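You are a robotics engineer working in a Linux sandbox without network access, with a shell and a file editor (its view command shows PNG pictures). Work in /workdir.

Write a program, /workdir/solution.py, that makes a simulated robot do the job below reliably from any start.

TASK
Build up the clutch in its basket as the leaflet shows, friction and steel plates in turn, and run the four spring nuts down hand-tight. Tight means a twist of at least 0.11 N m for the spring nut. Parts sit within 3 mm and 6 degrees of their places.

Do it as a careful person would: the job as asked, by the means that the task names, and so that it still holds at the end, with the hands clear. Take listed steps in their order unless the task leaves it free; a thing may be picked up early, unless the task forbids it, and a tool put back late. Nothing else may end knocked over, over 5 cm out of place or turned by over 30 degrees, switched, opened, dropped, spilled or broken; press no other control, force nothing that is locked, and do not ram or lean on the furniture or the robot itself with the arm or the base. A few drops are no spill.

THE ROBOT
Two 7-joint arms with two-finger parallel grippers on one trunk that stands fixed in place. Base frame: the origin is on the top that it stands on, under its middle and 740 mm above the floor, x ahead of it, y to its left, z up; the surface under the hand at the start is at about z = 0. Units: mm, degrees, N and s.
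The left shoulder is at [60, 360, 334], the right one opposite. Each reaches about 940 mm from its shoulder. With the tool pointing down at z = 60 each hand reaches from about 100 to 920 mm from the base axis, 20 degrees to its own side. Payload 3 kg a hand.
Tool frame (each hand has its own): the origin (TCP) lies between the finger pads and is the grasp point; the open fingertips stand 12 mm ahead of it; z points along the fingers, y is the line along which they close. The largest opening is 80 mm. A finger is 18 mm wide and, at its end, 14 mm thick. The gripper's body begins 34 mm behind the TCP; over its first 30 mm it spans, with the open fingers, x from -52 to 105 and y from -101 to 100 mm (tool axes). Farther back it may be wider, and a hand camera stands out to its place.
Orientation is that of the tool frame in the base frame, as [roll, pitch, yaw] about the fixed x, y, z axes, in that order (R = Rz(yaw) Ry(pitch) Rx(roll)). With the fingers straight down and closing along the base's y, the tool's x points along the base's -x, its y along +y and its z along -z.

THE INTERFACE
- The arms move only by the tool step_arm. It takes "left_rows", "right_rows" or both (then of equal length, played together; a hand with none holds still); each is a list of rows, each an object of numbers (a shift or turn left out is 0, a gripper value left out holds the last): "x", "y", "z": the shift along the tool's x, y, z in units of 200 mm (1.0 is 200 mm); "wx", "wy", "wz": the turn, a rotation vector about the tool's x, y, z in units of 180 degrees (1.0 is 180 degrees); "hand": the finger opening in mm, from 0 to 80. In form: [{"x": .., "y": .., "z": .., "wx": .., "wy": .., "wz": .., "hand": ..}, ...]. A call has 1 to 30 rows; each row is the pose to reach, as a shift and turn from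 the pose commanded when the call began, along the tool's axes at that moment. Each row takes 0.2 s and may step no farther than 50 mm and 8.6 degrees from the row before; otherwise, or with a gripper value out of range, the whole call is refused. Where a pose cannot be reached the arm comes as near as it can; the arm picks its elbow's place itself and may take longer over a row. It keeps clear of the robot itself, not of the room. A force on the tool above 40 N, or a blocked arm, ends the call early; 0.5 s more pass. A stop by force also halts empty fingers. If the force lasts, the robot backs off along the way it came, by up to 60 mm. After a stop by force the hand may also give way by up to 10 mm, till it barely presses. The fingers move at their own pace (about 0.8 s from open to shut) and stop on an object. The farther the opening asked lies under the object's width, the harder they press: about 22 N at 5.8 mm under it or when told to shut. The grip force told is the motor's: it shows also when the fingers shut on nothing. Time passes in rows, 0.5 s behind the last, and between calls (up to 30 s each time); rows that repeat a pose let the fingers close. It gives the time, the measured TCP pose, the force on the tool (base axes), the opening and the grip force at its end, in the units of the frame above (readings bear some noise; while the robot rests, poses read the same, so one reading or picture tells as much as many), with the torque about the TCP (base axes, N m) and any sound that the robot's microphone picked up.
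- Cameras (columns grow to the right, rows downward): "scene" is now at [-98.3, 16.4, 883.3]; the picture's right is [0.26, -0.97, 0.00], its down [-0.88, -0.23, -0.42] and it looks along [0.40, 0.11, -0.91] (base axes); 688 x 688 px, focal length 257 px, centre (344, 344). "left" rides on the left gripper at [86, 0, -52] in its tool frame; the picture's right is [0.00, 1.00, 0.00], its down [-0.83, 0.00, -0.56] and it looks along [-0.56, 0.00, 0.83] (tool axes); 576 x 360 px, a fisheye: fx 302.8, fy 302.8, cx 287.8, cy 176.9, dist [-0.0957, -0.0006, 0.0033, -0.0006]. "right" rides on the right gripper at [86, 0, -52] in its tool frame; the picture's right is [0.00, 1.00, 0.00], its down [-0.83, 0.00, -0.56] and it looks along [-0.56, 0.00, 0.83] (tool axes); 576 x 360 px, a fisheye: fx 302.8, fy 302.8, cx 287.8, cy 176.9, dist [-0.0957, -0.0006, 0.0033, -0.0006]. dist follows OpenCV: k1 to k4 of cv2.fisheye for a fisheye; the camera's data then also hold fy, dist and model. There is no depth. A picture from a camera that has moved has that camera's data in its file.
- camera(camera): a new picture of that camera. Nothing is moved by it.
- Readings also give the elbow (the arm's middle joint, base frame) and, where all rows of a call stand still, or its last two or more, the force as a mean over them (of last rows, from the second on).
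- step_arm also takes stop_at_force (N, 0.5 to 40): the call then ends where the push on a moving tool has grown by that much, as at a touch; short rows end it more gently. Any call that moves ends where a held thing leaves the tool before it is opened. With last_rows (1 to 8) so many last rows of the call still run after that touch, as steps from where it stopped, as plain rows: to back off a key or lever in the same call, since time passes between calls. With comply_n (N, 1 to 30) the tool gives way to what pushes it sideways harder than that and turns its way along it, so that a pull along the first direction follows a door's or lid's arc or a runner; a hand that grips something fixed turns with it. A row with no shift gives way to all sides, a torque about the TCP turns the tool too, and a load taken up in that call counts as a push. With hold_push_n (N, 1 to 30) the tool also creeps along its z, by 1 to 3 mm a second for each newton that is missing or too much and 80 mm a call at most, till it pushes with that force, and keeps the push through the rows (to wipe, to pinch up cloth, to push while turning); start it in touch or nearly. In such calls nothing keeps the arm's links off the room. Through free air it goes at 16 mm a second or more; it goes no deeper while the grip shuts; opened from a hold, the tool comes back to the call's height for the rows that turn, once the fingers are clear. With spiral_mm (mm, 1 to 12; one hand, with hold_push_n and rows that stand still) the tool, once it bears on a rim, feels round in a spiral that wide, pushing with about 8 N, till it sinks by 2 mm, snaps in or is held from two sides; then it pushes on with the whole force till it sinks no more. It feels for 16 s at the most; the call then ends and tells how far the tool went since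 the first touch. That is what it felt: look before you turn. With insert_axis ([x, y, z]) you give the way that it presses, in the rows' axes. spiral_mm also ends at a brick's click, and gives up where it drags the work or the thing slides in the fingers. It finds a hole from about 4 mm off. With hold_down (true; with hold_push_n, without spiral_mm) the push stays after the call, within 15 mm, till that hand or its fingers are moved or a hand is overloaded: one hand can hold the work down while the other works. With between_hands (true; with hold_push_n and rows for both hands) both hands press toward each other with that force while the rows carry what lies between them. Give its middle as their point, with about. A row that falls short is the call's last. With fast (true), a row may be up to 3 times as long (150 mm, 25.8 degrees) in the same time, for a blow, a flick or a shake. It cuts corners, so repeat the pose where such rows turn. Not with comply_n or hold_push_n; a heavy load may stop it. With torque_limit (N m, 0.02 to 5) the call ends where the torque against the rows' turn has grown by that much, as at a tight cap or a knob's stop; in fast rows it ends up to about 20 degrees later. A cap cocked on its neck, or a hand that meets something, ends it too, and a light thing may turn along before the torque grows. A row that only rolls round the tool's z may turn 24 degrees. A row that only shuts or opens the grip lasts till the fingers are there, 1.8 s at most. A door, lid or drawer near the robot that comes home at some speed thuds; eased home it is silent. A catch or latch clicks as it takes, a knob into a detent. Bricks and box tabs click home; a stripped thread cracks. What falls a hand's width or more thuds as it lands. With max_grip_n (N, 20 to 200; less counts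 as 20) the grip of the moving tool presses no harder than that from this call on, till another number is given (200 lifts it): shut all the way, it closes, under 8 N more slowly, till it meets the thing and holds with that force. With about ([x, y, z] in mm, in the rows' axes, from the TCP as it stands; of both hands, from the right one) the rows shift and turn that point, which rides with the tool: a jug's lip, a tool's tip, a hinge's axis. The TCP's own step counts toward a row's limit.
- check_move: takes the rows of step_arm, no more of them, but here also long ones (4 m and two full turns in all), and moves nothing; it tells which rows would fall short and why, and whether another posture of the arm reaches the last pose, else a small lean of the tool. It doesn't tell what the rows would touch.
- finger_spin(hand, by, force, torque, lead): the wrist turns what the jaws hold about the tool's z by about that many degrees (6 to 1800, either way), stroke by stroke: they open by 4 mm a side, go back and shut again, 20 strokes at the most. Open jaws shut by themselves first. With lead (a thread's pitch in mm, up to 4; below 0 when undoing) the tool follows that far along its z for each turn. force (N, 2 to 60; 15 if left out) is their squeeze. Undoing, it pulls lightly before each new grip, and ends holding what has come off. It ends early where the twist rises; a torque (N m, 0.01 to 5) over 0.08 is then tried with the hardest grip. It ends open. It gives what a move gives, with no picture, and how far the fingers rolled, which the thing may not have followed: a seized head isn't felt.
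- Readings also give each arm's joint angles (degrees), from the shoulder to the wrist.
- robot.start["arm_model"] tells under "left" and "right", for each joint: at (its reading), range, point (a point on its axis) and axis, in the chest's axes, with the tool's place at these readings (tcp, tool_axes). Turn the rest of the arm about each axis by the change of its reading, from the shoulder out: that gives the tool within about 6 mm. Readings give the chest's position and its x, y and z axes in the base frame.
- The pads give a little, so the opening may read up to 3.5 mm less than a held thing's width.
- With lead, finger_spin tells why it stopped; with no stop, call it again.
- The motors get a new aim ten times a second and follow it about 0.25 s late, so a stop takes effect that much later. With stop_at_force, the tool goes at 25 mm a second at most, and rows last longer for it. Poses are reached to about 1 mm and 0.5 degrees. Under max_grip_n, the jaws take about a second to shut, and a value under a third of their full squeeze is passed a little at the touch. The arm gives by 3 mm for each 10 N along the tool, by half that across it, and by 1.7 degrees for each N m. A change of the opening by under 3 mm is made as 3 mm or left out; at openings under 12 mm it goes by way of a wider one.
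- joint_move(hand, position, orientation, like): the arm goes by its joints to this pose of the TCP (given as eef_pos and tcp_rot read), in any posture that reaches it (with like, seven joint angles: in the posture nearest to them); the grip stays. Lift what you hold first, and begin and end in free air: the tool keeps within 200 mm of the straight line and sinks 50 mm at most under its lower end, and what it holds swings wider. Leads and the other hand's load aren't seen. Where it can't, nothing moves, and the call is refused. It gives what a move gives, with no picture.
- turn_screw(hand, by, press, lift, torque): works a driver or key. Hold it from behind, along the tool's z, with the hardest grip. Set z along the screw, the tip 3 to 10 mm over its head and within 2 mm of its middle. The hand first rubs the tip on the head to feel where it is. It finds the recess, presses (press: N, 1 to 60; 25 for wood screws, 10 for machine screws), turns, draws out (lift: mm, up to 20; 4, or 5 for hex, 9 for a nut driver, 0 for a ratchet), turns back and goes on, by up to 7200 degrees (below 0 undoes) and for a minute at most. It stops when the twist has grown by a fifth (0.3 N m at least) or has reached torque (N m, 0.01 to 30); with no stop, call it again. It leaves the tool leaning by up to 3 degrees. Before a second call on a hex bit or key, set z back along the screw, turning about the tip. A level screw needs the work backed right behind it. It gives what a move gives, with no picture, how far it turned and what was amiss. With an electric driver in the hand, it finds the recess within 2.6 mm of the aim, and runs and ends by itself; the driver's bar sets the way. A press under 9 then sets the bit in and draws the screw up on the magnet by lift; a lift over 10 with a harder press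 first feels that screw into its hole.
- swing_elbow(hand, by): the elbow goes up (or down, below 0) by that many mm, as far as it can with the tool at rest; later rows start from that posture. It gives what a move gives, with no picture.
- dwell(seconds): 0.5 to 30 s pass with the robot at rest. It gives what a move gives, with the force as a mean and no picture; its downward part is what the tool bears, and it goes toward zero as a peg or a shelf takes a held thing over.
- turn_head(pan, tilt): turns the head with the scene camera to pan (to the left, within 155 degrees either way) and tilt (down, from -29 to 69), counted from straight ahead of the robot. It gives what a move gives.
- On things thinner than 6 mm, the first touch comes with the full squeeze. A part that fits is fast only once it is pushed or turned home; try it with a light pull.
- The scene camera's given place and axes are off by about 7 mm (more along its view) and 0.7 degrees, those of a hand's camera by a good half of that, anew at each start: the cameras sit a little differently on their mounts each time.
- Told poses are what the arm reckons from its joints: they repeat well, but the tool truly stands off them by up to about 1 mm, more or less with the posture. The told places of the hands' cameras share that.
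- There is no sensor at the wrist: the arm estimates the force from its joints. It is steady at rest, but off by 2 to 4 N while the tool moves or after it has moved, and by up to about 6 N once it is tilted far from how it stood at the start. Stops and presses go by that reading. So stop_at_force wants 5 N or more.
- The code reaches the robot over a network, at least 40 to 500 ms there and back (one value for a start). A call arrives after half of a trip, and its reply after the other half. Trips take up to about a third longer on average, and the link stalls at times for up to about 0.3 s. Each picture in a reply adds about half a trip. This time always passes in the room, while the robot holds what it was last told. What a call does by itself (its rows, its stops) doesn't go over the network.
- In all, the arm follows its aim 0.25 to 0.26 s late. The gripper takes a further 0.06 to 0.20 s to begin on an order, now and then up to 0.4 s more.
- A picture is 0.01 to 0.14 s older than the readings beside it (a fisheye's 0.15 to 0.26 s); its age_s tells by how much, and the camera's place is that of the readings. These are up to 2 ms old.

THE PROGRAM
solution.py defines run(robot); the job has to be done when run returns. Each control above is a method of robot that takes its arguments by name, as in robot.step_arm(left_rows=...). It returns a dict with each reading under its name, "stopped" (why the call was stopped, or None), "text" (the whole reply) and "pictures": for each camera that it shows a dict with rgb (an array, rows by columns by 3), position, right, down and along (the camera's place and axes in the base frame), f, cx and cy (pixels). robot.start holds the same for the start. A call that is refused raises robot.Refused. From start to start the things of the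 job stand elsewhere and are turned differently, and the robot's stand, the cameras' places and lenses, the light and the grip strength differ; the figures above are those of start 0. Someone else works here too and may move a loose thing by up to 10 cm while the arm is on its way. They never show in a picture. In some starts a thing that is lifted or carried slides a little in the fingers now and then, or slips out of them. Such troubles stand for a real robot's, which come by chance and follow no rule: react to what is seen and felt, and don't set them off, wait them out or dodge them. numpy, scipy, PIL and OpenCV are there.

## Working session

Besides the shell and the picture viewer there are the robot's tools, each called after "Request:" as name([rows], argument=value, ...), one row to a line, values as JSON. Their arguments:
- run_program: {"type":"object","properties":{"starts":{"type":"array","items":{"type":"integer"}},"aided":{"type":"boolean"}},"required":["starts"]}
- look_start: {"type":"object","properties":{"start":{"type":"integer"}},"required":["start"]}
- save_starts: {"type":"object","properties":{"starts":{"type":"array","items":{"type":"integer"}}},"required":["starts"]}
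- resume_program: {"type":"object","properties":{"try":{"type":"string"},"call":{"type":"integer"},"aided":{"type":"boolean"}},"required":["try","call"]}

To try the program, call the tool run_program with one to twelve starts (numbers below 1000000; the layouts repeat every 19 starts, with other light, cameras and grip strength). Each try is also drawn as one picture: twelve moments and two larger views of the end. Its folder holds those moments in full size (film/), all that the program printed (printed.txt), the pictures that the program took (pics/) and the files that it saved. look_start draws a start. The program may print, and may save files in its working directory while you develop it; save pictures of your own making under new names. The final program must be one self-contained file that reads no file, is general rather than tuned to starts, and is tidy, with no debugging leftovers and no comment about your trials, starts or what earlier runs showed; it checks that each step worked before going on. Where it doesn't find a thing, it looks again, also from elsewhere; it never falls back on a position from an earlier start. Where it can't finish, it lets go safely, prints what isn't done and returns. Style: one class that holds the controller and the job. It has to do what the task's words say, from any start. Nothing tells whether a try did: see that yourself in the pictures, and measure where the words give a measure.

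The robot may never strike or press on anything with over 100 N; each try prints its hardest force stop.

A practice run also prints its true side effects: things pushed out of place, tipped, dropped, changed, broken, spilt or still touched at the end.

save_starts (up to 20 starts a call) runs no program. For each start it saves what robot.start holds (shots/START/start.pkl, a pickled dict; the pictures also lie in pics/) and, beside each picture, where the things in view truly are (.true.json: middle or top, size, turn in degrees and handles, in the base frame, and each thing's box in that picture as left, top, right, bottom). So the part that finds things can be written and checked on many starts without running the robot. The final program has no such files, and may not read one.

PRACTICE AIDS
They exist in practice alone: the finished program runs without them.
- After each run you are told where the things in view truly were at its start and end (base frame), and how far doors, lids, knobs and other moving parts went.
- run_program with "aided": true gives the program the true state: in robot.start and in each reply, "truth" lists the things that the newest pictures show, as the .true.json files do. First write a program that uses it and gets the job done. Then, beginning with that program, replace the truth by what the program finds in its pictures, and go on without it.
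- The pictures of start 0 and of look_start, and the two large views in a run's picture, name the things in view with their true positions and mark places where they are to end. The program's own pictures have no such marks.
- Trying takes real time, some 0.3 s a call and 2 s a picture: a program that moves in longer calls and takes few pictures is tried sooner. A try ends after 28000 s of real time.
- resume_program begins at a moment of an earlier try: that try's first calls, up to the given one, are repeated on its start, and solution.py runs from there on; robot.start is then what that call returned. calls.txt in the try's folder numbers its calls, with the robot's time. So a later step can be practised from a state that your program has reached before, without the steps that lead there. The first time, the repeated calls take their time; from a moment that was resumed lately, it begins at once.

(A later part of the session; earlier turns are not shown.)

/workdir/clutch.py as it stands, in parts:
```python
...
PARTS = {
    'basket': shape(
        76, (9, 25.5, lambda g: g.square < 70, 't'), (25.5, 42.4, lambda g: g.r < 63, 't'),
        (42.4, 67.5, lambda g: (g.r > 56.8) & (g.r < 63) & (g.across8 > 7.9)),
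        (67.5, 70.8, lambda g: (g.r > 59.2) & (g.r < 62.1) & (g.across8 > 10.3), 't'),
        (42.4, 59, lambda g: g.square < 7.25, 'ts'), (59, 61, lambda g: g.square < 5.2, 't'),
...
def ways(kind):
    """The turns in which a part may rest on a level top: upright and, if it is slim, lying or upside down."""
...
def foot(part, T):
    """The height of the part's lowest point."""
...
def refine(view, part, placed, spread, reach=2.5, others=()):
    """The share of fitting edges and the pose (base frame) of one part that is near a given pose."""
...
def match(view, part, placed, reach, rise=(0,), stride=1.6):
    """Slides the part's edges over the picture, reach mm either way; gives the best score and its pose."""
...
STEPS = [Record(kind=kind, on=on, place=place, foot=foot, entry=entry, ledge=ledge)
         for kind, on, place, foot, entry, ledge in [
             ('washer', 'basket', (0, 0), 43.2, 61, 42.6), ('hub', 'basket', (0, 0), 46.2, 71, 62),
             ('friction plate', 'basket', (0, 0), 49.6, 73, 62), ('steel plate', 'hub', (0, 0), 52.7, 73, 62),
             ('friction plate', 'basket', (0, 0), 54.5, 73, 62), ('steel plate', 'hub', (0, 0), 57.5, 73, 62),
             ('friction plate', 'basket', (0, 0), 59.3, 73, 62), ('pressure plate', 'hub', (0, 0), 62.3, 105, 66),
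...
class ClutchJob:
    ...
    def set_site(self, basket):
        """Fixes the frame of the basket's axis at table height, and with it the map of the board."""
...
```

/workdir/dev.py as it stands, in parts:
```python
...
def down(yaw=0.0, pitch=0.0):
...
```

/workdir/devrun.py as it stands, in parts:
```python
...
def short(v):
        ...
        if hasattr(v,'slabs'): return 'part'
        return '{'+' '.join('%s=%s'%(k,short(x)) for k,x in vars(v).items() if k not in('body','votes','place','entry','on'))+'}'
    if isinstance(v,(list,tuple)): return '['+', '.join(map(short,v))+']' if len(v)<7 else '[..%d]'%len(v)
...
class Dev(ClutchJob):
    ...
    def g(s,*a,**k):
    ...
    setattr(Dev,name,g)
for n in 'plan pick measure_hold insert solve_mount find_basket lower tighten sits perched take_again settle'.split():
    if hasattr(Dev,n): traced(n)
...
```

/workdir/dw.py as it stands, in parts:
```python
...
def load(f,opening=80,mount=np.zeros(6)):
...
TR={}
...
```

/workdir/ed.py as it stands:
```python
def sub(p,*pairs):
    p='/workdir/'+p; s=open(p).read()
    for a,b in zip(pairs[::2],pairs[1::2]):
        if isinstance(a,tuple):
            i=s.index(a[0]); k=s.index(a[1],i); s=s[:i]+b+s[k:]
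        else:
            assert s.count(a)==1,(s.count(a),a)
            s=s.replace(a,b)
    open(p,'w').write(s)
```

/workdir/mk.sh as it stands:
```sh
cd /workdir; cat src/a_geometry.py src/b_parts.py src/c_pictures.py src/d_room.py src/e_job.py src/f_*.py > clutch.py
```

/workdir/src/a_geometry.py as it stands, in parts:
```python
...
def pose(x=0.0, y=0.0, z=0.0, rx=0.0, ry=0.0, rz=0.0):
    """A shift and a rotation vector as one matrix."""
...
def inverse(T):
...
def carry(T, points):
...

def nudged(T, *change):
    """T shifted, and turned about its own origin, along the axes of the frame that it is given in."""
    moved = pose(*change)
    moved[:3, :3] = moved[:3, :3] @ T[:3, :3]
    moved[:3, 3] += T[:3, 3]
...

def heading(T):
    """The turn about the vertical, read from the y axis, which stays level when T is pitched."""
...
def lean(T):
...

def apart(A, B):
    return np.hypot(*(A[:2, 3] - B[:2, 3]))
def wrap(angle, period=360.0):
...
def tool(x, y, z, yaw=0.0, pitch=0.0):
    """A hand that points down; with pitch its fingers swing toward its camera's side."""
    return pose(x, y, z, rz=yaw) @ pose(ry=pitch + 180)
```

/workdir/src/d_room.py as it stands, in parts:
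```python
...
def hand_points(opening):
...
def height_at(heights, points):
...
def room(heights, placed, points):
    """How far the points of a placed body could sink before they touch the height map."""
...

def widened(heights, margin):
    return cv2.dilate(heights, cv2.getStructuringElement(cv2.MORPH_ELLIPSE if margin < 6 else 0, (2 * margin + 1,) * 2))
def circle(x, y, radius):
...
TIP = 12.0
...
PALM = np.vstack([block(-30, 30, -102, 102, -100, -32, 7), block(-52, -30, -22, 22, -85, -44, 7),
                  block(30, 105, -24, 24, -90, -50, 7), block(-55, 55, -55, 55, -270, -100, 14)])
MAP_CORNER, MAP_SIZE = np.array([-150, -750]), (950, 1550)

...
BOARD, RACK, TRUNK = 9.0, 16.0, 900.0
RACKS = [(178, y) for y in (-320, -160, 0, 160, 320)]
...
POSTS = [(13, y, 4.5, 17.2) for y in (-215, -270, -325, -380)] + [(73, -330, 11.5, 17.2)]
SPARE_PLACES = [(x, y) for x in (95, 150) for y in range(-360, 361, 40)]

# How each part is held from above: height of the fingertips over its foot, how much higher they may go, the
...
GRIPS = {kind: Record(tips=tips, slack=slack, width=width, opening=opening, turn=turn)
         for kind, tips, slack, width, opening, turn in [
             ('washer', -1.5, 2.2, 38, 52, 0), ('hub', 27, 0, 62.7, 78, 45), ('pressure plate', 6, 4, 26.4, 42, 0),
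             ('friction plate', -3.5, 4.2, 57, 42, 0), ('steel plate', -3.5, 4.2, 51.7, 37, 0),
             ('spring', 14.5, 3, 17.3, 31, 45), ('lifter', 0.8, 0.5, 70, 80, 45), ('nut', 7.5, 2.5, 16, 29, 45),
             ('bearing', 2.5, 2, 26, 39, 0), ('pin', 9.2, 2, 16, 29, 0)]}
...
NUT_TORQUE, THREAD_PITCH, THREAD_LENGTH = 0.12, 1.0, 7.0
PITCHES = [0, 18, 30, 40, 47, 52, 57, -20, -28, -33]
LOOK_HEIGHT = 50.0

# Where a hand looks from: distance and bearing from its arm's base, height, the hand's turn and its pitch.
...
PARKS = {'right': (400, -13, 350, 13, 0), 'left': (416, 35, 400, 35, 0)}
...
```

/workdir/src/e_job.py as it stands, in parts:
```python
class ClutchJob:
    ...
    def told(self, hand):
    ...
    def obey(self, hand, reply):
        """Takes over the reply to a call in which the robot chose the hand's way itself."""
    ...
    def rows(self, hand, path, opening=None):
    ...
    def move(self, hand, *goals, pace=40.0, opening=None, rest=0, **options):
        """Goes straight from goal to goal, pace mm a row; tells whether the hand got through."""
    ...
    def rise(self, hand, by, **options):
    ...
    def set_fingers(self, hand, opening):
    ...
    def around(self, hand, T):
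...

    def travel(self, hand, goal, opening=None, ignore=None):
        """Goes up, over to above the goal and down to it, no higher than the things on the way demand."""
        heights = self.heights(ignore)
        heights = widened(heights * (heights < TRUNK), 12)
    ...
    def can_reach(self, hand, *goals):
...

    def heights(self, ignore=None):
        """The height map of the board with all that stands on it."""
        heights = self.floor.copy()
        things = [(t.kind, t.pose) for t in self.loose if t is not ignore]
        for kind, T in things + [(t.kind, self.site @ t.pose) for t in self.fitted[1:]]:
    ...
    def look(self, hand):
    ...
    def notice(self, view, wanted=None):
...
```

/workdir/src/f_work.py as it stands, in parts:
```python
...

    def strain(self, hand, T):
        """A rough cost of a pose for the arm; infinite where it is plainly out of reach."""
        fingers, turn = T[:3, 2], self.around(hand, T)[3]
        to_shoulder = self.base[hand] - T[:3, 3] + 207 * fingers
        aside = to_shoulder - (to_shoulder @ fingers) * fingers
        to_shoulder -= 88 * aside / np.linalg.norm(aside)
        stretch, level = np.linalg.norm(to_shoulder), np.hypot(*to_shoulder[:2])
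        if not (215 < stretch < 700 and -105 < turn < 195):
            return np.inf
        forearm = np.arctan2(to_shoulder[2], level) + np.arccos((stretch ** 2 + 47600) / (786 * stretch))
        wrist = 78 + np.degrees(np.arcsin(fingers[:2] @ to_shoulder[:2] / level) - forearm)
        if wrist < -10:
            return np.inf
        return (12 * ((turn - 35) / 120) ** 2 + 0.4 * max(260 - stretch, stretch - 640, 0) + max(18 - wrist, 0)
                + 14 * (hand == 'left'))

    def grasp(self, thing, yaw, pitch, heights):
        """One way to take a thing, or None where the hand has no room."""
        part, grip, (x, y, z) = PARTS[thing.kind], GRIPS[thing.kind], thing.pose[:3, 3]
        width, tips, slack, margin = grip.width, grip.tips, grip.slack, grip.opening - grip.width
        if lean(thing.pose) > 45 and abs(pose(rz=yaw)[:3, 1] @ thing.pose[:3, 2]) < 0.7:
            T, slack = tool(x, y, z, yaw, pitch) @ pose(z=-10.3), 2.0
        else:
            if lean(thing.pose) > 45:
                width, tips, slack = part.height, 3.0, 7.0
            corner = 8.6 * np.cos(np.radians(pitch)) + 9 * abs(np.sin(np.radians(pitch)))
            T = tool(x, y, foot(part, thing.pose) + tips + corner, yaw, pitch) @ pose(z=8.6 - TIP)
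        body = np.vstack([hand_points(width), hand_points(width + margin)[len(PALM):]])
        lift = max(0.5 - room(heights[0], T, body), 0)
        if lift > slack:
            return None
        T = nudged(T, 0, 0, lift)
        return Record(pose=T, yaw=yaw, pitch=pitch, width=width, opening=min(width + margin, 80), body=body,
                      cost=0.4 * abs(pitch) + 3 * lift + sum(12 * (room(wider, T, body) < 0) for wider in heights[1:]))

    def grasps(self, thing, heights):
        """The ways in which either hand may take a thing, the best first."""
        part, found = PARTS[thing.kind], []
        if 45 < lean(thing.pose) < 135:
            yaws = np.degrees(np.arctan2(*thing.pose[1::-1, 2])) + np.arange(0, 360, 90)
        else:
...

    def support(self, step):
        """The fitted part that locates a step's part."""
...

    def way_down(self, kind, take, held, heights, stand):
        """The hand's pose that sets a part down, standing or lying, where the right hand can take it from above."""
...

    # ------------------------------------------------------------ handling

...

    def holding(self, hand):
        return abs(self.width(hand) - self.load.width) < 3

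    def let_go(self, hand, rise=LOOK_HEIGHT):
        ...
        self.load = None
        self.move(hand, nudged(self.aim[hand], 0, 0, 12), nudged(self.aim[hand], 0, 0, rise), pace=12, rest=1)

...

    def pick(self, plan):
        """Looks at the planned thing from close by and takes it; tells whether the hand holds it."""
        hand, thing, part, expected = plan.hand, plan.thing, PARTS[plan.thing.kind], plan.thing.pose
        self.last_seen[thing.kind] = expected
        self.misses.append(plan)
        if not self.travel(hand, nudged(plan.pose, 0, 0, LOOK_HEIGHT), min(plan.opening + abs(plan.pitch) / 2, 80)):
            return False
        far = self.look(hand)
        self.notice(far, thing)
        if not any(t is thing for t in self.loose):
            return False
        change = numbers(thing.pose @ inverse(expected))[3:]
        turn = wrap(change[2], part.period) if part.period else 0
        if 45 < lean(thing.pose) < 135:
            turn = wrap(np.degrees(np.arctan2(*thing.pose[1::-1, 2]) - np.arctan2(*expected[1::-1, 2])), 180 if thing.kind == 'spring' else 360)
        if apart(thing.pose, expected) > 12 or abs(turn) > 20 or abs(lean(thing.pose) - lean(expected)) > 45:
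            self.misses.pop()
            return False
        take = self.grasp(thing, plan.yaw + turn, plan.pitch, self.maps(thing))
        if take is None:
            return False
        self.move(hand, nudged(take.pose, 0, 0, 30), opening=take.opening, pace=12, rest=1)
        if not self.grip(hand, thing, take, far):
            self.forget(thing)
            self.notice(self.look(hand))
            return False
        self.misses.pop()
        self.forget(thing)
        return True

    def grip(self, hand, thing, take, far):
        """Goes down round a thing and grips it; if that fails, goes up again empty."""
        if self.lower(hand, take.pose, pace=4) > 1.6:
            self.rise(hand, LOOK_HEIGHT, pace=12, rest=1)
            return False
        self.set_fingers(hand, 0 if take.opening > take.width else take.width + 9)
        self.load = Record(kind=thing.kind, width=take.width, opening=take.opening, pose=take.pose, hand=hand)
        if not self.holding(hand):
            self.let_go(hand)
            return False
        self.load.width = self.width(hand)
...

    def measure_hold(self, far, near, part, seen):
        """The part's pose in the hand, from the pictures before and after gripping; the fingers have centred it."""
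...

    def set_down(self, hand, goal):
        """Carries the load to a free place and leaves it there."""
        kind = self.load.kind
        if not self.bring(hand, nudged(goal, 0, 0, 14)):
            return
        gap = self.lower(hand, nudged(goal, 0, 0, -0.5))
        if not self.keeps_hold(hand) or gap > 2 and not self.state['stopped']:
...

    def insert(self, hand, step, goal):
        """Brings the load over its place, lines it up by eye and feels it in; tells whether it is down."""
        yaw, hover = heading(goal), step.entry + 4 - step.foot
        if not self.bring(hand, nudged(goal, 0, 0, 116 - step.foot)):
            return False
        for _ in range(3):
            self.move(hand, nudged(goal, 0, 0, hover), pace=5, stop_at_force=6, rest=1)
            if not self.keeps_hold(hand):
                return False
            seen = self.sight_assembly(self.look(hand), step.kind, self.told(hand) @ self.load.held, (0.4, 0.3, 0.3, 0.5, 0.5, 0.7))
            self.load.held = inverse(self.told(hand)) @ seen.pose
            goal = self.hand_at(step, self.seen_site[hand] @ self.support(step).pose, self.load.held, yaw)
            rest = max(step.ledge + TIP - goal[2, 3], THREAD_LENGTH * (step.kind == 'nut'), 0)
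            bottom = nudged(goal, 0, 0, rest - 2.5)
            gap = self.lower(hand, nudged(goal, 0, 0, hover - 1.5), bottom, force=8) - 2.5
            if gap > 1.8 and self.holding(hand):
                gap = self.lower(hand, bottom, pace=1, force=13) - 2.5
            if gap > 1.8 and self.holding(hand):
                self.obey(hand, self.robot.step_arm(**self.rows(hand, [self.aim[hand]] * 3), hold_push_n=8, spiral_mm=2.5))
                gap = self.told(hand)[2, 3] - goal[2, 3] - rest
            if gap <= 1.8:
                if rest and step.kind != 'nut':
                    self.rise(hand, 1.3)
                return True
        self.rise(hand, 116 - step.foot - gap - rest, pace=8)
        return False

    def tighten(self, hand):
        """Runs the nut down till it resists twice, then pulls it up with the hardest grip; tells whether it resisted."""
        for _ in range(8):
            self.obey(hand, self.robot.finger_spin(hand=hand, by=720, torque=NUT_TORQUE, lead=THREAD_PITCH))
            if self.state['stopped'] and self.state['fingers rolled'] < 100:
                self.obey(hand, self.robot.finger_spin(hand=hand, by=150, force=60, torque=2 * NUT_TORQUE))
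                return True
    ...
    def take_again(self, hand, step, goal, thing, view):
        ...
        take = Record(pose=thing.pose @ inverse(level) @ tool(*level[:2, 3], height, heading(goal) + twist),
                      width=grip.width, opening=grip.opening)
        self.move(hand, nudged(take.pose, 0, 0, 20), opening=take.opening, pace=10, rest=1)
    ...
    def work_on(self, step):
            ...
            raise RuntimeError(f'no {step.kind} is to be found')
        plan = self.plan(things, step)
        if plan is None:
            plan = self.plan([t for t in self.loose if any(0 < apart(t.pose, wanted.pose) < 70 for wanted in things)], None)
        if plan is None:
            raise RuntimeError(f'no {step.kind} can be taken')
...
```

```bash
cd /workdir; cp -r src src_025; cat > e1.py <<'E'
from ed import sub
sub('src/a_geometry.py',
'''def apart(A, B):''','''def lying(T):
    return 45 < lean(T) < 135


def facing(T):
    """The turn about the vertical of a resting part: that of its axis if it lies."""
    return np.degrees(np.arctan2(T[1, 2], T[0, 2])) if lying(T) else heading(T)


def apart(A, B):''',
'''    return pose(x, y, z, rz=yaw) @ pose(ry=pitch + 180)
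''','''    return pose(x, y, z, rz=yaw) @ pose(ry=pitch + 180)


def backed(T, rise):
    """A hand drawn up from its work and, if it is pitched, half way backward."""
    return nudged(T, *rise * T[:2, 2] / (T[2, 2] - 1), rise)
''')
sub('src/d_room.py',
'''def widened(''','''def room_behind(heights, hand, points):
    """The least room that a hand has on its way back from a pose."""
    return min(room(heights, backed(hand, rise), points) for rise in (0, 15, 32, LOOK_HEIGHT)[:1 + 3 * (lean(hand) < 175)])


def widened(''',
'''MAP_CORNER, MAP_SIZE''','''# Points of the hand, and how far the robot keeps them from the middle of either arm's foot.
KEEP_OFF = [((0, 75, -67), 137), ((0, -75, -67), 137), ((77, 0, -65), 134), ((0, 0, -160), 160), ((0, 0, -32), 142)]
FOOT_HEIGHT = 86.0
MAP_CORNER, MAP_SIZE''',
'''SPARE_PLACES = [(x, y) for x in (95, 150) for y in range(-360, 361, 40)]
''','''SMALL_PLACES = [(x, y, BOARD) for x in (95, 150) for y in range(-360, 361, 40)]
LARGE_PLACES = [(x, y, RACK) for x, y in RACKS] + [(35, y, BOARD) for y in range(-340, 341, 20)]
''')
sub('src/e_job.py',
'''    def heights(self, ignore=None):''','''    def heights(self, *ignore):''',
'''for t in self.loose if t is not ignore]''','''for t in self.loose if not any(t is other for other in ignore)]''',
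'''goal, opening=None, ignore=None):''','''goal, opening=None):''',
'''self.heights(ignore)''','''self.heights()''')
sub('src/f_work.py',
('''    def strain(self''','''    def support(self'''),'''    def strain(self, hand, T):
        """A rough cost of a pose for the arm; infinite where it is plainly out of reach."""
        fingers, turn = T[:3, 2], self.around(hand, T)[3]
        to_shoulder = self.base[hand] - T[:3, 3] + 207 * fingers
        aside = to_shoulder - (to_shoulder @ fingers) * fingers
        to_shoulder -= 88 * aside / np.linalg.norm(aside)
        stretch, level = np.linalg.norm(to_shoulder), np.hypot(*to_shoulder[:2])
        gap = min(np.linalg.norm(carry(T, point) - [*base[:2], FOOT_HEIGHT]) - distance
                  for point, distance in KEEP_OFF for base in self.base.values())
        if not (215 < stretch < 700 and -105 < turn < 195 and gap > -8):
            return np.inf
        forearm = np.arctan2(to_shoulder[2], level) + np.arccos((stretch ** 2 + 47600) / (786 * stretch))
        wrist = 78 + np.degrees(np.arcsin(fingers[:2] @ to_shoulder[:2] / level) - forearm)
        if wrist < -10:
            return np.inf
        return (12 * ((turn - 35) / 120) ** 2 + 0.4 * max(260 - stretch, stretch - 640, 0) + max(18 - wrist, 0)
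                + 1.5 * max(12 - gap, 0) + 14 * (hand == 'left'))

    def grasp(self, thing, yaw, pitch, heights):
        """One way to take a thing, or None where the hand has no room."""
        part, grip, (x, y, z) = PARTS[thing.kind], GRIPS[thing.kind], thing.pose[:3, 3]
        width, tips, slack = grip.width, grip.tips, grip.slack
        askew = 0.4 * abs(wrap(yaw - facing(thing.pose), 90)) * lying(thing.pose)
        if lean(thing.pose) > 45 and abs(pose(rz=yaw)[:3, 1] @ thing.pose[:3, 2]) < 0.7:
            T, slack = tool(x, y, z, yaw, pitch) @ pose(z=-10.3), 2.0
        else:
            if lying(thing.pose):
                width, tips, slack = part.height, 3.0, 7.0
            corner = 8.6 * np.cos(np.radians(pitch)) + 9 * abs(np.sin(np.radians(pitch)))
            T = tool(x, y, foot(part, thing.pose) + tips + corner, yaw, pitch) @ pose(z=8.6 - TIP)
        opening = width + askew + grip.opening - grip.width
        body = np.vstack([hand_points(width), hand_points(opening)[len(PALM):]])
        lift = max(0.5 - room_behind(heights[0], T, body), 0)
        if lift > slack:
            return None
        T = nudged(T, 0, 0, lift)
        tight = sum(room_behind(wider, T, body) < 0 for wider in heights[1:])
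        return Record(pose=T, yaw=yaw, pitch=pitch, width=width + askew / 2, play=3 + askew / 2, opening=min(opening, 80),
                      body=body, cost=0.4 * abs(pitch) + 3 * lift + 12 * tight + 8 * askew)

    def grasps(self, thing, heights):
        """The ways in which either hand may take a thing, the best first."""
        part, found = PARTS[thing.kind], []
        if lying(thing.pose):
            yaws = facing(thing.pose) + np.add.outer(range(0, 360, 90), (0, -22, 22)).ravel()
        else:
            yaws = facing(thing.pose) + GRIPS[thing.kind].turn + np.arange(0, 360, part.period or 15)
        pitches = PITCHES if part.radius < 15 else PITCHES[:4] if part.height > 15 else [0]
        for yaw, pitch in product(yaws, pitches):
            take = self.grasp(thing, yaw, pitch, heights)
            for hand in PARKS if take else ():
                again = sum(miss.hand == hand and apart(miss.pose, take.pose) < 15 and abs(wrap(miss.yaw - yaw)) < 25
                            and abs(miss.pitch - pitch) < 12 for miss in self.misses)
                cost = take.cost + 40 * again + self.strain(hand, take.pose)
                found.append(Record(**{**vars(take), 'cost': cost}, hand=hand, thing=thing))
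        return sorted((take for take in found if take.cost < np.inf), key=lambda take: take.cost)

''',
('''    def way_down(self''','''    # ------------------------------------------------------------ handling'''),'''    def spare_places(self, thing):
        """The nearest free places from which the right hand could take a thing from above."""
        part, turn, found = PARTS[thing.kind], heading(self.site) + GRIPS[thing.kind].turn, []
        for x, y, z in carry(self.site, SMALL_PLACES if part.radius < 40 else LARGE_PLACES):
            there = pose(x, y, z)
            if (min(self.strain('right', tool(x, y, z + 30, turn + yaw)) for yaw in range(0, 360, 90)) < 10
                    and height_at(self.floor, circle(x, y, part.radius + 8)).max() < z + 1
                    and all(apart(t.pose, there) > (30 if t is thing else PARTS[t.kind].radius + max(part.radius + 12, 34))
                            for t in self.loose)):
                found.append(there)
        return sorted(found, key=lambda there: apart(there, thing.pose))[:6]

    def way_down(self, take, held, heights, places, stand):
        """The hand's pose that sets a part down at one of the places, standing or lying."""
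        kind, part, best, least = take.thing.kind, PARTS[take.thing.kind], None, np.inf
        for pitch in PITCHES:
            tilt = lean(tool(0, 0, 0, 0, pitch) @ held)
            off = abs(tilt - 90) if not stand else min(tilt, 180 - tilt) if kind == 'spring' else tilt
            if off > (11 if part.radius < 10 else 5):
                continue
            for place, yaw in product(places, range(0, 360, 30 if part.radius < 30 else 15)):
                P = tool(0, 0, 0, yaw, pitch) @ held
                T = tool(*place[:3, 3] - [*P[:2, 3], foot(part, P)], yaw, pitch)
                outward = P[:3, 2] @ pose(rz=self.around('right', T)[1])[:3, 0]
                cost = (self.strain(take.hand, T) + 0.3 * abs(pitch) + 2 * off + 0.04 * apart(T, take.pose)
                        + (0 if stand else 40 * (1 - (abs(outward) if kind == 'spring' else outward)))
                        + (abs(wrap(heading(P) - heading(self.site), part.period)) if part.period else 0))
                lift = max(1 - room_behind(heights, T, take.body), 0) if cost < least else np.inf
                if lift < 3 and cost + 8 * lift < least:
                    best, least = nudged(T, 0, 0, lift), cost + 8 * lift
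        return best

    def maps(self, *ignore):
        heights = self.heights(*ignore)
        return [widened(heights, margin) for margin in (1, 3, 5)]

    def plan(self, things, step=None):
        """How to fit one of the things at once, else how to set it down better; None if none can be taken."""
        options = []
        for thing in things:
            heights, places = self.maps(thing), self.spare_places(thing)
            options += [(take, heights[2], places) for take in self.grasps(thing, heights)]
        options.sort(key=lambda option: option[0].cost)
        for aim in ('fit', 'stand', 'lay')[step is None:]:
            refused = []
            for take, heights, places in options:
                if sum(other.thing is take.thing and other.hand == take.hand for other in refused) > 15:
                    continue
                held, above = inverse(take.pose) @ take.thing.pose, backed(take.pose, LOOK_HEIGHT)
                goal = (self.way_in(step, take, held) if aim == 'fit'
                        else self.way_down(take, held, heights, places, aim == 'stand'))
                if goal is not None:
                    if self.can_reach(take.hand, above, take.pose, above, nudged(goal, 0, 0, 50), goal):
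                        return Record(**vars(take), aim=aim, goal=goal)
                    refused.append(take)
        return None

    def plan_clearing(self, things):
        """How to take away the neighbour that is most in the way of the things."""
        def hindrance(other):
            return (sum(len(self.grasps(t, self.maps(t, other))) - count for t, count in zip(things, counts) if t is not other)
                    - min(apart(t.pose, other.pose) for t in things if t is not other) / 200)

        counts = [len(self.grasps(thing, self.maps(thing))) for thing in things]
        others = [t for t in self.loose if any(0 < apart(t.pose, wanted.pose) < 140 for wanted in things)]
        return next(filter(None, (self.plan([other]) for other in sorted(others, key=hindrance, reverse=True))), None)

''',
'''    def holding(self, hand):
        return abs(self.width(hand) - self.load.width) < 3
''','''    def holding(self, hand, play=3):
        return abs(self.width(hand) - self.load.width) < play
''',
'''        self.move(hand, nudged(self.aim[hand], 0, 0, 12), nudged(self.aim[hand], 0, 0, rise), pace=12, rest=1)''',
'''        self.move(hand, backed(self.aim[hand], 12), backed(self.aim[hand], rise), pace=12, rest=1)''',
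('''    def pick(self''','''    def measure_hold'''),'''    def pick(self, plan):
        """Looks at the planned thing from close by and lifts it; tells whether the hand holds it."""
        hand, thing, expected = plan.hand, plan.thing, plan.thing.pose
        self.last_seen[thing.kind] = expected
        self.misses.append(plan)
        if not self.travel(hand, backed(plan.pose, LOOK_HEIGHT), min(plan.opening + abs(plan.pitch) / 2, 80)):
            return False
        far = self.look(hand)
        self.notice(far, thing)
        if not any(t is thing for t in self.loose):
            return False
        period = (180 if thing.kind == 'spring' else 360) if lying(expected) else PARTS[thing.kind].period
        turn = wrap(facing(thing.pose) - facing(expected), period) if period else 0
        if apart(thing.pose, expected) > 12 or abs(turn) > 20 or abs(lean(thing.pose) - lean(expected)) > 45:
            self.misses.pop()
            return False
        take = self.grasp(thing, plan.yaw + turn, plan.pitch, self.maps(thing))
        if take is None:
            return False
        self.move(hand, backed(take.pose, 30), opening=take.opening, pace=12, rest=1)
        self.forget(thing)
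        if not self.grip(hand, thing, take, far):
            self.notice(self.look(hand))
            return False
        self.misses.pop()
        self.move(hand, backed(take.pose, 30), pace=12)
        return self.keeps_hold(hand)

    def grip(self, hand, thing, take, far):
        """Goes down round a thing and grips it; if that fails, goes up again empty."""
        if self.lower(hand, take.pose, pace=4) > 1.6:
            self.move(hand, backed(take.pose, LOOK_HEIGHT), pace=12, rest=1)
            return False
        self.set_fingers(hand, 0 if take.opening > take.width else take.width + 9)
        self.load = Record(kind=thing.kind, width=take.width, opening=take.opening, pose=take.pose, hand=hand)
        if not self.holding(hand, take.play):
            self.let_go(hand)
            return False
        self.load.width = self.width(hand)
        self.load.held = self.measure_hold(far, self.look(hand), PARTS[thing.kind], thing.pose)
        return True

''',
'''    def set_down(self, hand, goal):''','''    def has_slid(self, view):
        """Whether the picture shows that the load has slid down or twisted in the fingers; if so, books its new hold."""
        part, hand = PARTS[self.load.kind], self.told(view.hand)
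        tries = [match(view, part, nudged(hand @ self.load.held, rz=twist), 1.5, np.arange(-14, 1))
                 for twist in ((-6, -3, 0, 3, 6) if part.period else (0,))]
        share, T = refine(view, part, max(tries, key=lambda found: found[0])[1], (0.7, 0.7, 1.5, 2.5, 2.5, 2), 3.5)
        slid = share > refine(view, part, hand @ self.load.held, HOLD_SPREAD, 3.5)[0] + 0.08
        if slid:
            self.load.held = inverse(hand) @ T
        return slid

    def set_down(self, hand, goal):''',
'''nudged(goal, 0, 0, 14)):
            return
        gap''','''backed(goal, 20)):
            return
        gap''',
('''    def insert(self''','''    def tighten'''),'''    def insert(self, hand, step, goal):
        """Brings the load over its place, lines it up by eye and feels it in; tells whether it is down."""
        yaw, hover = heading(goal), step.entry + 4 - step.foot
        if not self.bring(hand, nudged(goal, 0, 0, ARRIVAL - step.foot)):
            return False
        for _ in range(3):
            self.move(hand, nudged(goal, 0, 0, hover), pace=5, stop_at_force=6, rest=1)
            if not self.keeps_hold(hand):
                return False
            view = self.look(hand)
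            if self.has_slid(view) and step.kind == 'nut':
                break
            seen = self.sight_assembly(view, step.kind, self.told(hand) @ self.load.held, HOLD_SPREAD)
            self.load.held = inverse(self.told(hand)) @ seen.pose
            goal = self.hand_at(step, self.seen_site[hand] @ self.support(step).pose, self.load.held, yaw)
            # Where the fingertips would come down on the assembly, they stop short and the part drops the rest.
            rest = max(step.ledge + TIP + 1.5 - goal[2, 3], THREAD_LENGTH * (step.kind == 'nut'), 0)
            push = 2.5 * (rest == 0 or step.kind == 'nut')
            bottom = nudged(goal, 0, 0, rest - push)
            gap = self.lower(hand, nudged(goal, 0, 0, hover - 1.5), bottom, force=8) - push
            if gap > 1.8 and self.holding(hand):
                gap = self.lower(hand, bottom, pace=1, force=13) - push
            if gap > 1.8 and self.holding(hand):
                self.obey(hand, self.robot.step_arm(**self.rows(hand, [self.aim[hand]] * 3), hold_push_n=8, spiral_mm=2.5))
                gap = self.told(hand)[2, 3] - goal[2, 3] - rest
            if gap <= 1.8:
                if gap < -0.8 and not push:
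                    self.rise(hand, 1.3)
                return True
        self.move(hand, nudged(goal, 0, 0, ARRIVAL - step.foot), pace=8)
        return False

''',
'''                      width=grip.width, opening=grip.opening)''','''                      width=grip.width, play=3, opening=grip.opening)''',
'''        plan = self.plan(things, step)
        if plan is None:
            plan = self.plan([t for t in self.loose if any(0 < apart(t.pose, wanted.pose) < 70 for wanted in things)], None)
''','''        plan = self.plan(things, step) or self.plan_clearing(things)
''')
sub('src/a_geometry.py','''def nudged(T, *change):''','''def nudged(T, *change, **named):''','''    moved = pose(*change)
''','''    moved = pose(*change, **named)
''')
sub('src/d_room.py','''LOOK_HEIGHT = 50.0
''','''LOOK_HEIGHT, ARRIVAL = 50.0, 116.0
HOLD_SPREAD = 0.4, 0.3, 0.3, 0.5, 0.5, 0.7
''')
E
python3 e1.py && sh mk.sh && python3 u7.py
```

```text
0 6.3 fric:lf/0 pres:lf/0 spri:lf/0 spri:lf/0 spri:rs/52 spri:rs/47 nut:rs/18 bear:lf/0
1 7.7 fric:lf/0 pres:ls/18 spri:lf/0 spri:lf/0 spri:lf/0
2 6.5 fric:lf/0 pres:ls/40 spri:lf/0 spri:lf/0 spri:lf/0 nut:ls/0
3 6.6 fric:lf/0 pres:ls/40 spri:lf/0 spri:lf/0 spri:lf/0
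4 6.1 fric:lf/0 pres:lf/0 spri:lf/0 spri:lf/0 spri:rs/47 nut:rs/57
5 7.0 fric:lf/0 pres:ls/30 spri:lf/0 spri:lf/0 spri:rs/30 spri:lf/0 pin:lf/0
6 6.9 fric:lf/0 pres:ls/30 spri:lf/0 spri:lf/0 spri:rs/30 spri:lf/0 nut:rl/-20 pin:lf/0
7 6.0 NONE friction plate[410. 450.] pres:ls/30 spri:rs/18 spri:rs/18 spri:ls/0 spri:lf/0 nut:ls/0
8 6.9 fric:lf/0 pres:ls/18 spri:lf/0 spri:lf/0 spri:rs/57 nut:rs/30
9 6.3 fric:lf/0 pres:lf/0 spri:lf/0 spri:lf/0 spri:ls/0 spri:rs/47 nut:rs/18 pin:lf/0
10 7.4 fric:lf/0 pres:ls/18 spri:lf/0 spri:lf/0 spri:lf/0 nut:rs/18 bear:lf/0
11 5.2 fric:lf/0 pres:ls/30 spri:lf/0 spri:lf/0 spri:rs/47 spri:rs/47 nut:ll/0 bear:lf/0
12 7.1 fric:lf/0 pres:ls/30 spri:lf/0 spri:lf/0 spri:rs/57
13 7.7 fric:lf/0 pres:ls/40 spri:lf/0 spri:lf/0 spri:rs/57 nut:ls/0 pin:lf/0
14 6.7 fric:lf/0 pres:lf/0 spri:lf/0 spri:lf/0 spri:rs/18 spri:lf/0 nut:rs/18 pin:lf/0
15 8.4 fric:lf/0 pres:ls/30 spri:lf/0 spri:lf/0 spri:rs/30 spri:lf/0 nut:rs/18 nut:rs/57
16 7.7 fric:lf/0 pres:ls/40 spri:lf/0 spri:lf/0 spri:rs/30 spri:rs/57
17 5.7 fric:lf/0 pres:ls/40 spri:lf/0 spri:lf/0 spri:rs/47 spri:rs/47 nut:rs/18 pin:lf/0
18 5.7 hub:rs/30 NONE friction plate[410. 450.] pres:ls/40 spri:rs/57 spri:rs/47 spri:rl/40 nut:rs/52 pin:rs/18
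```

```bash
cd /workdir; python3 - <<'E'
from ed import sub
sub('src/f_work.py','circle(x, y, part.radius + 8)).max() < z + 1','circle(x, y, max(part.radius + 2, 16))).max() < z + 1')
E
sh mk.sh; cat > x5.py <<'E'
from u4 import *
from devrun import short
def resume(f,s):
    j=job_for(s); vars(j).update(pickle.load(open('runs/'+f,'rb'))); keep=j.fitted,j.seen_site; j.set_site(j.site); j.fitted,j.seen_site=keep
    j.make_way=lambda h:None; j.can_reach=lambda *a:True; return j
if __name__=='__main__':
  for f,s in (('025_start31/job_53.pkl',31),('025_start29/job_356.pkl',29),('025_start27/job_267.pkl',27),('025_start32/job_250.pkl',32),('025_start25/job_434.pkl',25)):
    j=resume(f,s); st=STEPS[len(j.fitted)-1]; th=[t for t in j.loose if t.kind==st.kind]; t0=time.process_time()
    print(f,st.kind,[t.pose[:2,3] for t in th])
    for t in th: print('   ',' '.join('%s%d/%d:%.0f'%(g.hand[0],wrap(g.yaw),g.pitch,g.cost) for g in j.grasps(t,j.maps(t))[:14]))
    print('  ',short(j.plan(th,st)).split('thing')[0],short(j.plan(th))[-260:]); print('  clearing',short(j.plan_clearing(th))[-260:],'%.1f'%(time.process_time()-t0))
E
python3 x5.py; python3 u7.py | grep -a NONE
```

```text
025_start31/job_53.pkl hub [array([235.1 , 334.08])]
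    r144/0:1 r144/18:31 l-35/40:36 r54/18:55
   {pose=<235.1 334.1 46.4 yaw 144.9 tilt 0.0> yaw=144.89 pitch=0 width=62.70 play=3.00 opening=78.00 cost=0.97 hand=right  334.1 46.4 yaw 144.9 tilt 0.0> yaw=144.89 pitch=0 width=62.70 play=3.00 opening=78.00 cost=0.97 hand=right thing={kind=hub pose=<235.10 334.08 37.06 yaw 9.9 lean 0.5 ax -0.01 -0.01> share=0.49 range=304.55} aim=stand goal=<317.8 311.0 48.0 yaw 135.0 tilt 0.0>}
  clearing None 0.2
025_start29/job_356.pkl lifter [array([259.6 ,  -2.76])]
    
   None None
  clearing  -43.5 32.4 yaw 90.2 tilt 18.0> yaw=90.19 pitch=18 width=16.00 play=3.00 opening=29.00 cost=7.22 hand=right thing={kind=pin pose=<318.37 -44.53 18.01 yaw 0.2 lean 0.1 ax 0.00 -0.00> share=0.53 range=112.66} aim=stand goal=<374.7 -28.6 32.4 yaw 90.0 tilt 18.0>} 0.6
025_start27/job_267.pkl spring [array([ 129.66, -261.48])]
    r59/57:31 r74/57:32 r74/52:45 l-150/-33:49 l-150/-28:49 l-150/-20:52 l-135/-20:55 l-165/-33:56 l-135/-28:57 r89/52:58 l-135/-33:59 r29/52:60 l-120/-20:61 r74/47:62
   {pose=<131.1 -259.0 29.5 yaw 59.9 tilt 57.0> yaw=59.89 pitch=57 width=17.30 play=3.00 opening=31.00 cost=31.17 hand=right   29.5 yaw 59.9 tilt 57.0> yaw=59.89 pitch=57 width=17.30 play=3.00 opening=31.00 cost=31.17 hand=right thing={kind=spring pose=<129.66 -261.48 11.98 yaw -0.1 lean 0.2 ax 0.00 0.00> share=0.52 range=318.75} aim=stand goal=<431.4 -188.2 38.6 yaw 90.0 tilt 57.0>}
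  clearing .4 28.3 yaw -104.6 tilt 0.0> yaw=255.44 pitch=0 width=16.00 play=3.00 opening=29.00 cost=14.03 hand=left thing={kind=nut pose=<204.30 -219.38 16.36 yaw 0.4 lean 0.1 ax -0.00 -0.00> share=0.73 range=155.32} aim=stand goal=<431.4 -191.1 28.5 yaw -90.0 tilt 0.0>} 4.8
025_start32/job_250.pkl spring [array([ 141.15, -274.87])]
    r74/57:35 r44/57:36 r29/57:38 r89/57:40 r14/57:41 r59/57:45 r44/52:46 r59/52:46 r29/52:49 r74/52:49 l-150/-33:50 r0/57:50 l-150/-28:52 l-165/-33:54
   {pose=<141.9 -272.1 28.3 yaw 74.1 tilt 57.0> yaw=74.09 pitch=57 width=17.30 play=3.00 opening=31.00 cost=34.70 hand=right   28.3 yaw 74.1 tilt 57.0> yaw=74.09 pitch=57 width=17.30 play=3.00 opening=31.00 cost=34.70 hand=right thing={kind=spring pose=<141.15 -274.87 11.77 yaw -0.9 lean 0.4 ax 0.01 0.01> share=0.65 range=203.86} aim=stand goal=<377.0 -107.7 37.6 yaw 60.0 tilt 57.0>}
  clearing 188.4 19.5 yaw -119.8 tilt 0.0> yaw=240.18 pitch=0 width=16.00 play=3.00 opening=29.00 cost=14.02 hand=left thing={kind=nut pose=<60.20 -188.44 7.51 yaw 0.2 lean 0.0 ax -0.00 0.00> share=0.67 range=242.11} aim=stand goal=<375.6 -110.2 28.5 yaw -90.0 tilt 0.0>} 3.0
025_start25/job_434.pkl nut [array([  77.85, -247.52]), array([432.96,  49.68])]
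    r75/57:42 r60/57:45 r45/57:49 r135/57:57 r30/57:59 l-134/-33:77 l-119/-28:80
    r90/0:0 r0/0:6 r-179/0:8 r0/18:13 r-179/-20:16 l-89/0:16 r0/30:18 l0/0:21 l-89/18:21 r90/-20:25 l-179/0:26 l0/18:26 l-89/30:26 r-179/18:28
   {pose=<78.6 -244.8 21.4 yaw 75.0 tilt 57.0> yaw=75.03 pitch=57 width=16.00 play=3.00 opening=29.00 cost=42.20 hand=right  244.8 21.4 yaw 75.0 tilt 57.0> yaw=75.03 pitch=57 width=16.00 play=3.00 opening=29.00 cost=42.20 hand=right thing={kind=nut pose=<77.85 -247.52 7.31 yaw 0.0 lean 0.1 ax -0.00 0.00> share=0.67 range=196.04} aim=stand goal=<434.1 -187.2 30.6 yaw 90.0 tilt 57.0>}
  clearing 7.3 24.5 yaw 75.1 tilt 18.0> yaw=75.06 pitch=18 width=26.00 play=3.00 opening=39.00 cost=7.21 hand=right thing={kind=bearing pose=<360.16 -68.33 12.18 yaw 0.1 lean 0.1 ax 0.00 0.00> share=0.53 range=112.19} aim=stand goal=<378.5 -29.2 25.7 yaw 90.0 tilt 18.0>} 4.2
```

```bash
cd /workdir; python3 - <<'E'
from ed import sub
sub('src/f_work.py',
'''        pitches = PITCHES if part.radius < 15 else PITCHES[:4] if part.height > 15 else [0]
        for yaw, pitch in product(yaws, pitches):''',
'''        steepest = 60 if part.radius < 15 else 40 if part.height > 15 else 0
        for yaw, pitch in product(yaws, [pitch for pitch in PITCHES if abs(pitch) <= steepest]):''')
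sub('src/d_room.py',"('hub', 27, 0, 62.7","('hub', 28, 0, 62.7")
E
sh mk.sh; cat > x6.py <<'E'
from u4 import *
import collections
rng=np.random.default_rng(int(sys.argv[1])); cnt=collections.Counter()
for n in range(int(sys.argv[2])):
    s=int(rng.integers(19)); j=job_for(s); j.set_site(pose(232 if s in(7,18) else 282,130,35.2)); j.make_way=lambda h:None; j.can_reach=lambda *a:True
    kind=['spring','nut','pin'][n%3]; i=[k for k,st in enumerate(STEPS) if st.kind==kind][0]
    for st in STEPS[:i]: j.fitted.append(Record(kind=st.kind,pose=j.seat(st,j.support(st).pose)))
    left={st.kind for st in STEPS[i:]}
    for nm,p,y,t in [a for a in TR[s] if a[0] in left and a[0]!=kind]: j.loose.append(Record(kind=nm,pose=pose(*p,rz=y)))
    while True:
        x,y=rng.uniform(30,500),rng.uniform(-330,480); way=ways(kind)[rng.integers(len(ways(kind)))] if n%4 else np.eye(4); way=pose(rz=rng.uniform(0,20))@way
        h=height_at(j.heights(),np.vstack([circle(x,y,r) for r in (0,7,14)]))
        if h.max()==h.min()<10 and min(np.hypot(x-60,abs(y)-360),np.hypot(x,y)+30)>110: break
    th=Record(kind=kind,pose=pose(x,y,h[0]-foot(PARTS[kind],way))@way); j.loose.append(th); out=[]; P0=th.pose
    for k in range(6):
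        p=j.plan([th],STEPS[i]) or j.plan_clearing([th])
        if p is None: out.append('NONE'); break
        out.append('%s%s%s/%d'%('' if p.thing is th else 'clear:',p.hand[0],p.aim[0],p.pitch))
        if p.aim=='fit': break
        P=p.goal@inverse(p.pose)@p.thing.pose
        W=pose(rz=facing(P))@pose(ry=90) if p.aim=='lay' else np.eye(4)
        p.thing.pose=pose(*P[:2,3],9-foot(PARTS[p.thing.kind],W))@W
    cnt[len(out) if out[-1][1]=='f' else 'fail']+=1
    if out[-1][1]!='f' or len(out)>3: print(s,kind,P0[:3,3],'lean %.0f facing %.0f'%(lean(P0),facing(P0)),'r %.0f'%np.hypot(x-60,abs(y)-360),out,flush=True)
print(cnt)
E
(timeout 550 python3 x6.py 1 150 > o1.txt &  timeout 550 python3 x6.py 2 150 > o2.txt; wait); cat o1.txt o2.txt
```

```text
15 nut [ 307.07 -310.16    8.  ] lean 90 facing 153 r 252 ['ll/0', 'rl/0', 'rs/-28', 'rf/0']
2 pin [215.91 432.16  18.  ] lean 180 facing 20 r 172 ['ll/47', 'rl/-20', 'ls/-33', 'rf/0']
8 spring [134.58 125.26   9.  ] lean 90 facing 68 r 246 ['rl/18', 'rl/-20', 'ls/-28', 'rf/0']
12 pin [157.74 136.85   8.  ] lean 90 facing 105 r 244 ['rl/0', 'rl/0', 'rs/-28', 'rf/0']
17 nut [170.91 329.26   7.5 ] lean 180 facing 9 r 115 ['rl/-28', 'rl/18', 'ls/-28', 'rf/0']
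2 nut [368.22 135.66  17.  ] lean 90 facing 150 r 381 ['rl/40', 'rl/0', 'rs/-28', 'rf/0']
14 pin [ 136.19 -253.58    9.  ] lean 180 facing 15 r 131 ['rl/52', 'rl/0', 'rs/-28', 'rf/0']
5 spring [132.22  72.76   9.  ] lean 90 facing 130 r 296 ['rl/18', 'rl/-20', 'ls/-28', 'rf/0']
10 nut [165.82 253.21   8.  ] lean 90 facing 123 r 150 ['NONE']
6 pin [468.68  31.18  17.  ] lean 90 facing -25 r 525 ['rl/18', 'rl/0', 'rl/0', 'rs/-28', 'rf/0']
13 nut [416.01 340.32  16.5 ] lean 180 facing 19 r 357 ['rl/-28', 'rl/18', 'ls/-28', 'rf/0']
4 pin [214.94 280.79  18.  ] lean 180 facing 13 r 174 ['ll/52', 'rl/-20', 'ls/-33', 'rf/0']
Counter({2: 59, 3: 43, 1: 36, 4: 10, 'fail': 1, 5: 1})
4 nut [312.05 260.13  16.5 ] lean 180 facing 1 r 271 ['ll/-28', 'rl/18', 'ls/-28', 'rf/0']
13 nut [308.27 290.37  16.5 ] lean 180 facing 8 r 258 ['ll/-28', 'rl/18', 'ls/-28', 'rf/0']
5 nut [128.26 126.05   8.  ] lean 90 facing 15 r 244 ['rl/0', 'rl/0', 'rs/-28', 'rf/0']
7 spring [70.85 50.67  9.  ] lean 90 facing 112 r 310 ['NONE']
11 pin [102.   -13.61   8.  ] lean 90 facing 139 r 349 ['rl/47', 'rl/0', 'ls/-28', 'rf/0']
18 pin [ 129.35 -239.82    8.  ] lean 90 facing -62 r 139 ['rl/52', 'rl/0', 'rs/47', 'rf/0']
4 pin [288.4 237.5  17. ] lean 90 facing -46 r 259 ['rl/40', 'rl/0', 'ls/-33', 'rf/0']
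13 spring [375.95 148.7   18.  ] lean 90 facing 114 r 380 ['rl/30', 'rl/-33', 'rl/0', 'rs/-28', 'rf/0']
13 nut [244.69  44.83  17.  ] lean 90 facing 116 r 365 ['ll/47', 'rl/18', 'rs/47', 'rf/0']
16 nut [159.6   56.73   8.  ] lean 90 facing 156 r 319 ['rl/0', 'rl/0', 'rs/-28', 'rf/0']
7 pin [ 208.92 -186.05   18.  ] lean 180 facing 8 r 229 ['rl/47', 'rl/40', 'rs/47', 'rf/0']
Counter({2: 61, 3: 43, 1: 35, 4: 9, 'fail': 1, 5: 1})
```

```bash
cd /workdir; python3 - <<'E'
s=open('devrun.py').read()
s=s.replace("'plan pick measure_hold","'plan plan_clearing has_slid pick measure_hold").replace("k not in('body','votes','place','entry','on')","k not in('body','votes','place','entry','on','play','opening','yaw')")
open('devrun.py','w').write(s)
E
cat > solution.py <<'E'
import sys; sys.path.insert(0,'/workdir')
import devrun
def run(robot): devrun.run(robot)
E
python3 -m pyflakes clutch.py 2>&1 | head
```

```text
python3.13: No module named pyflakes
```

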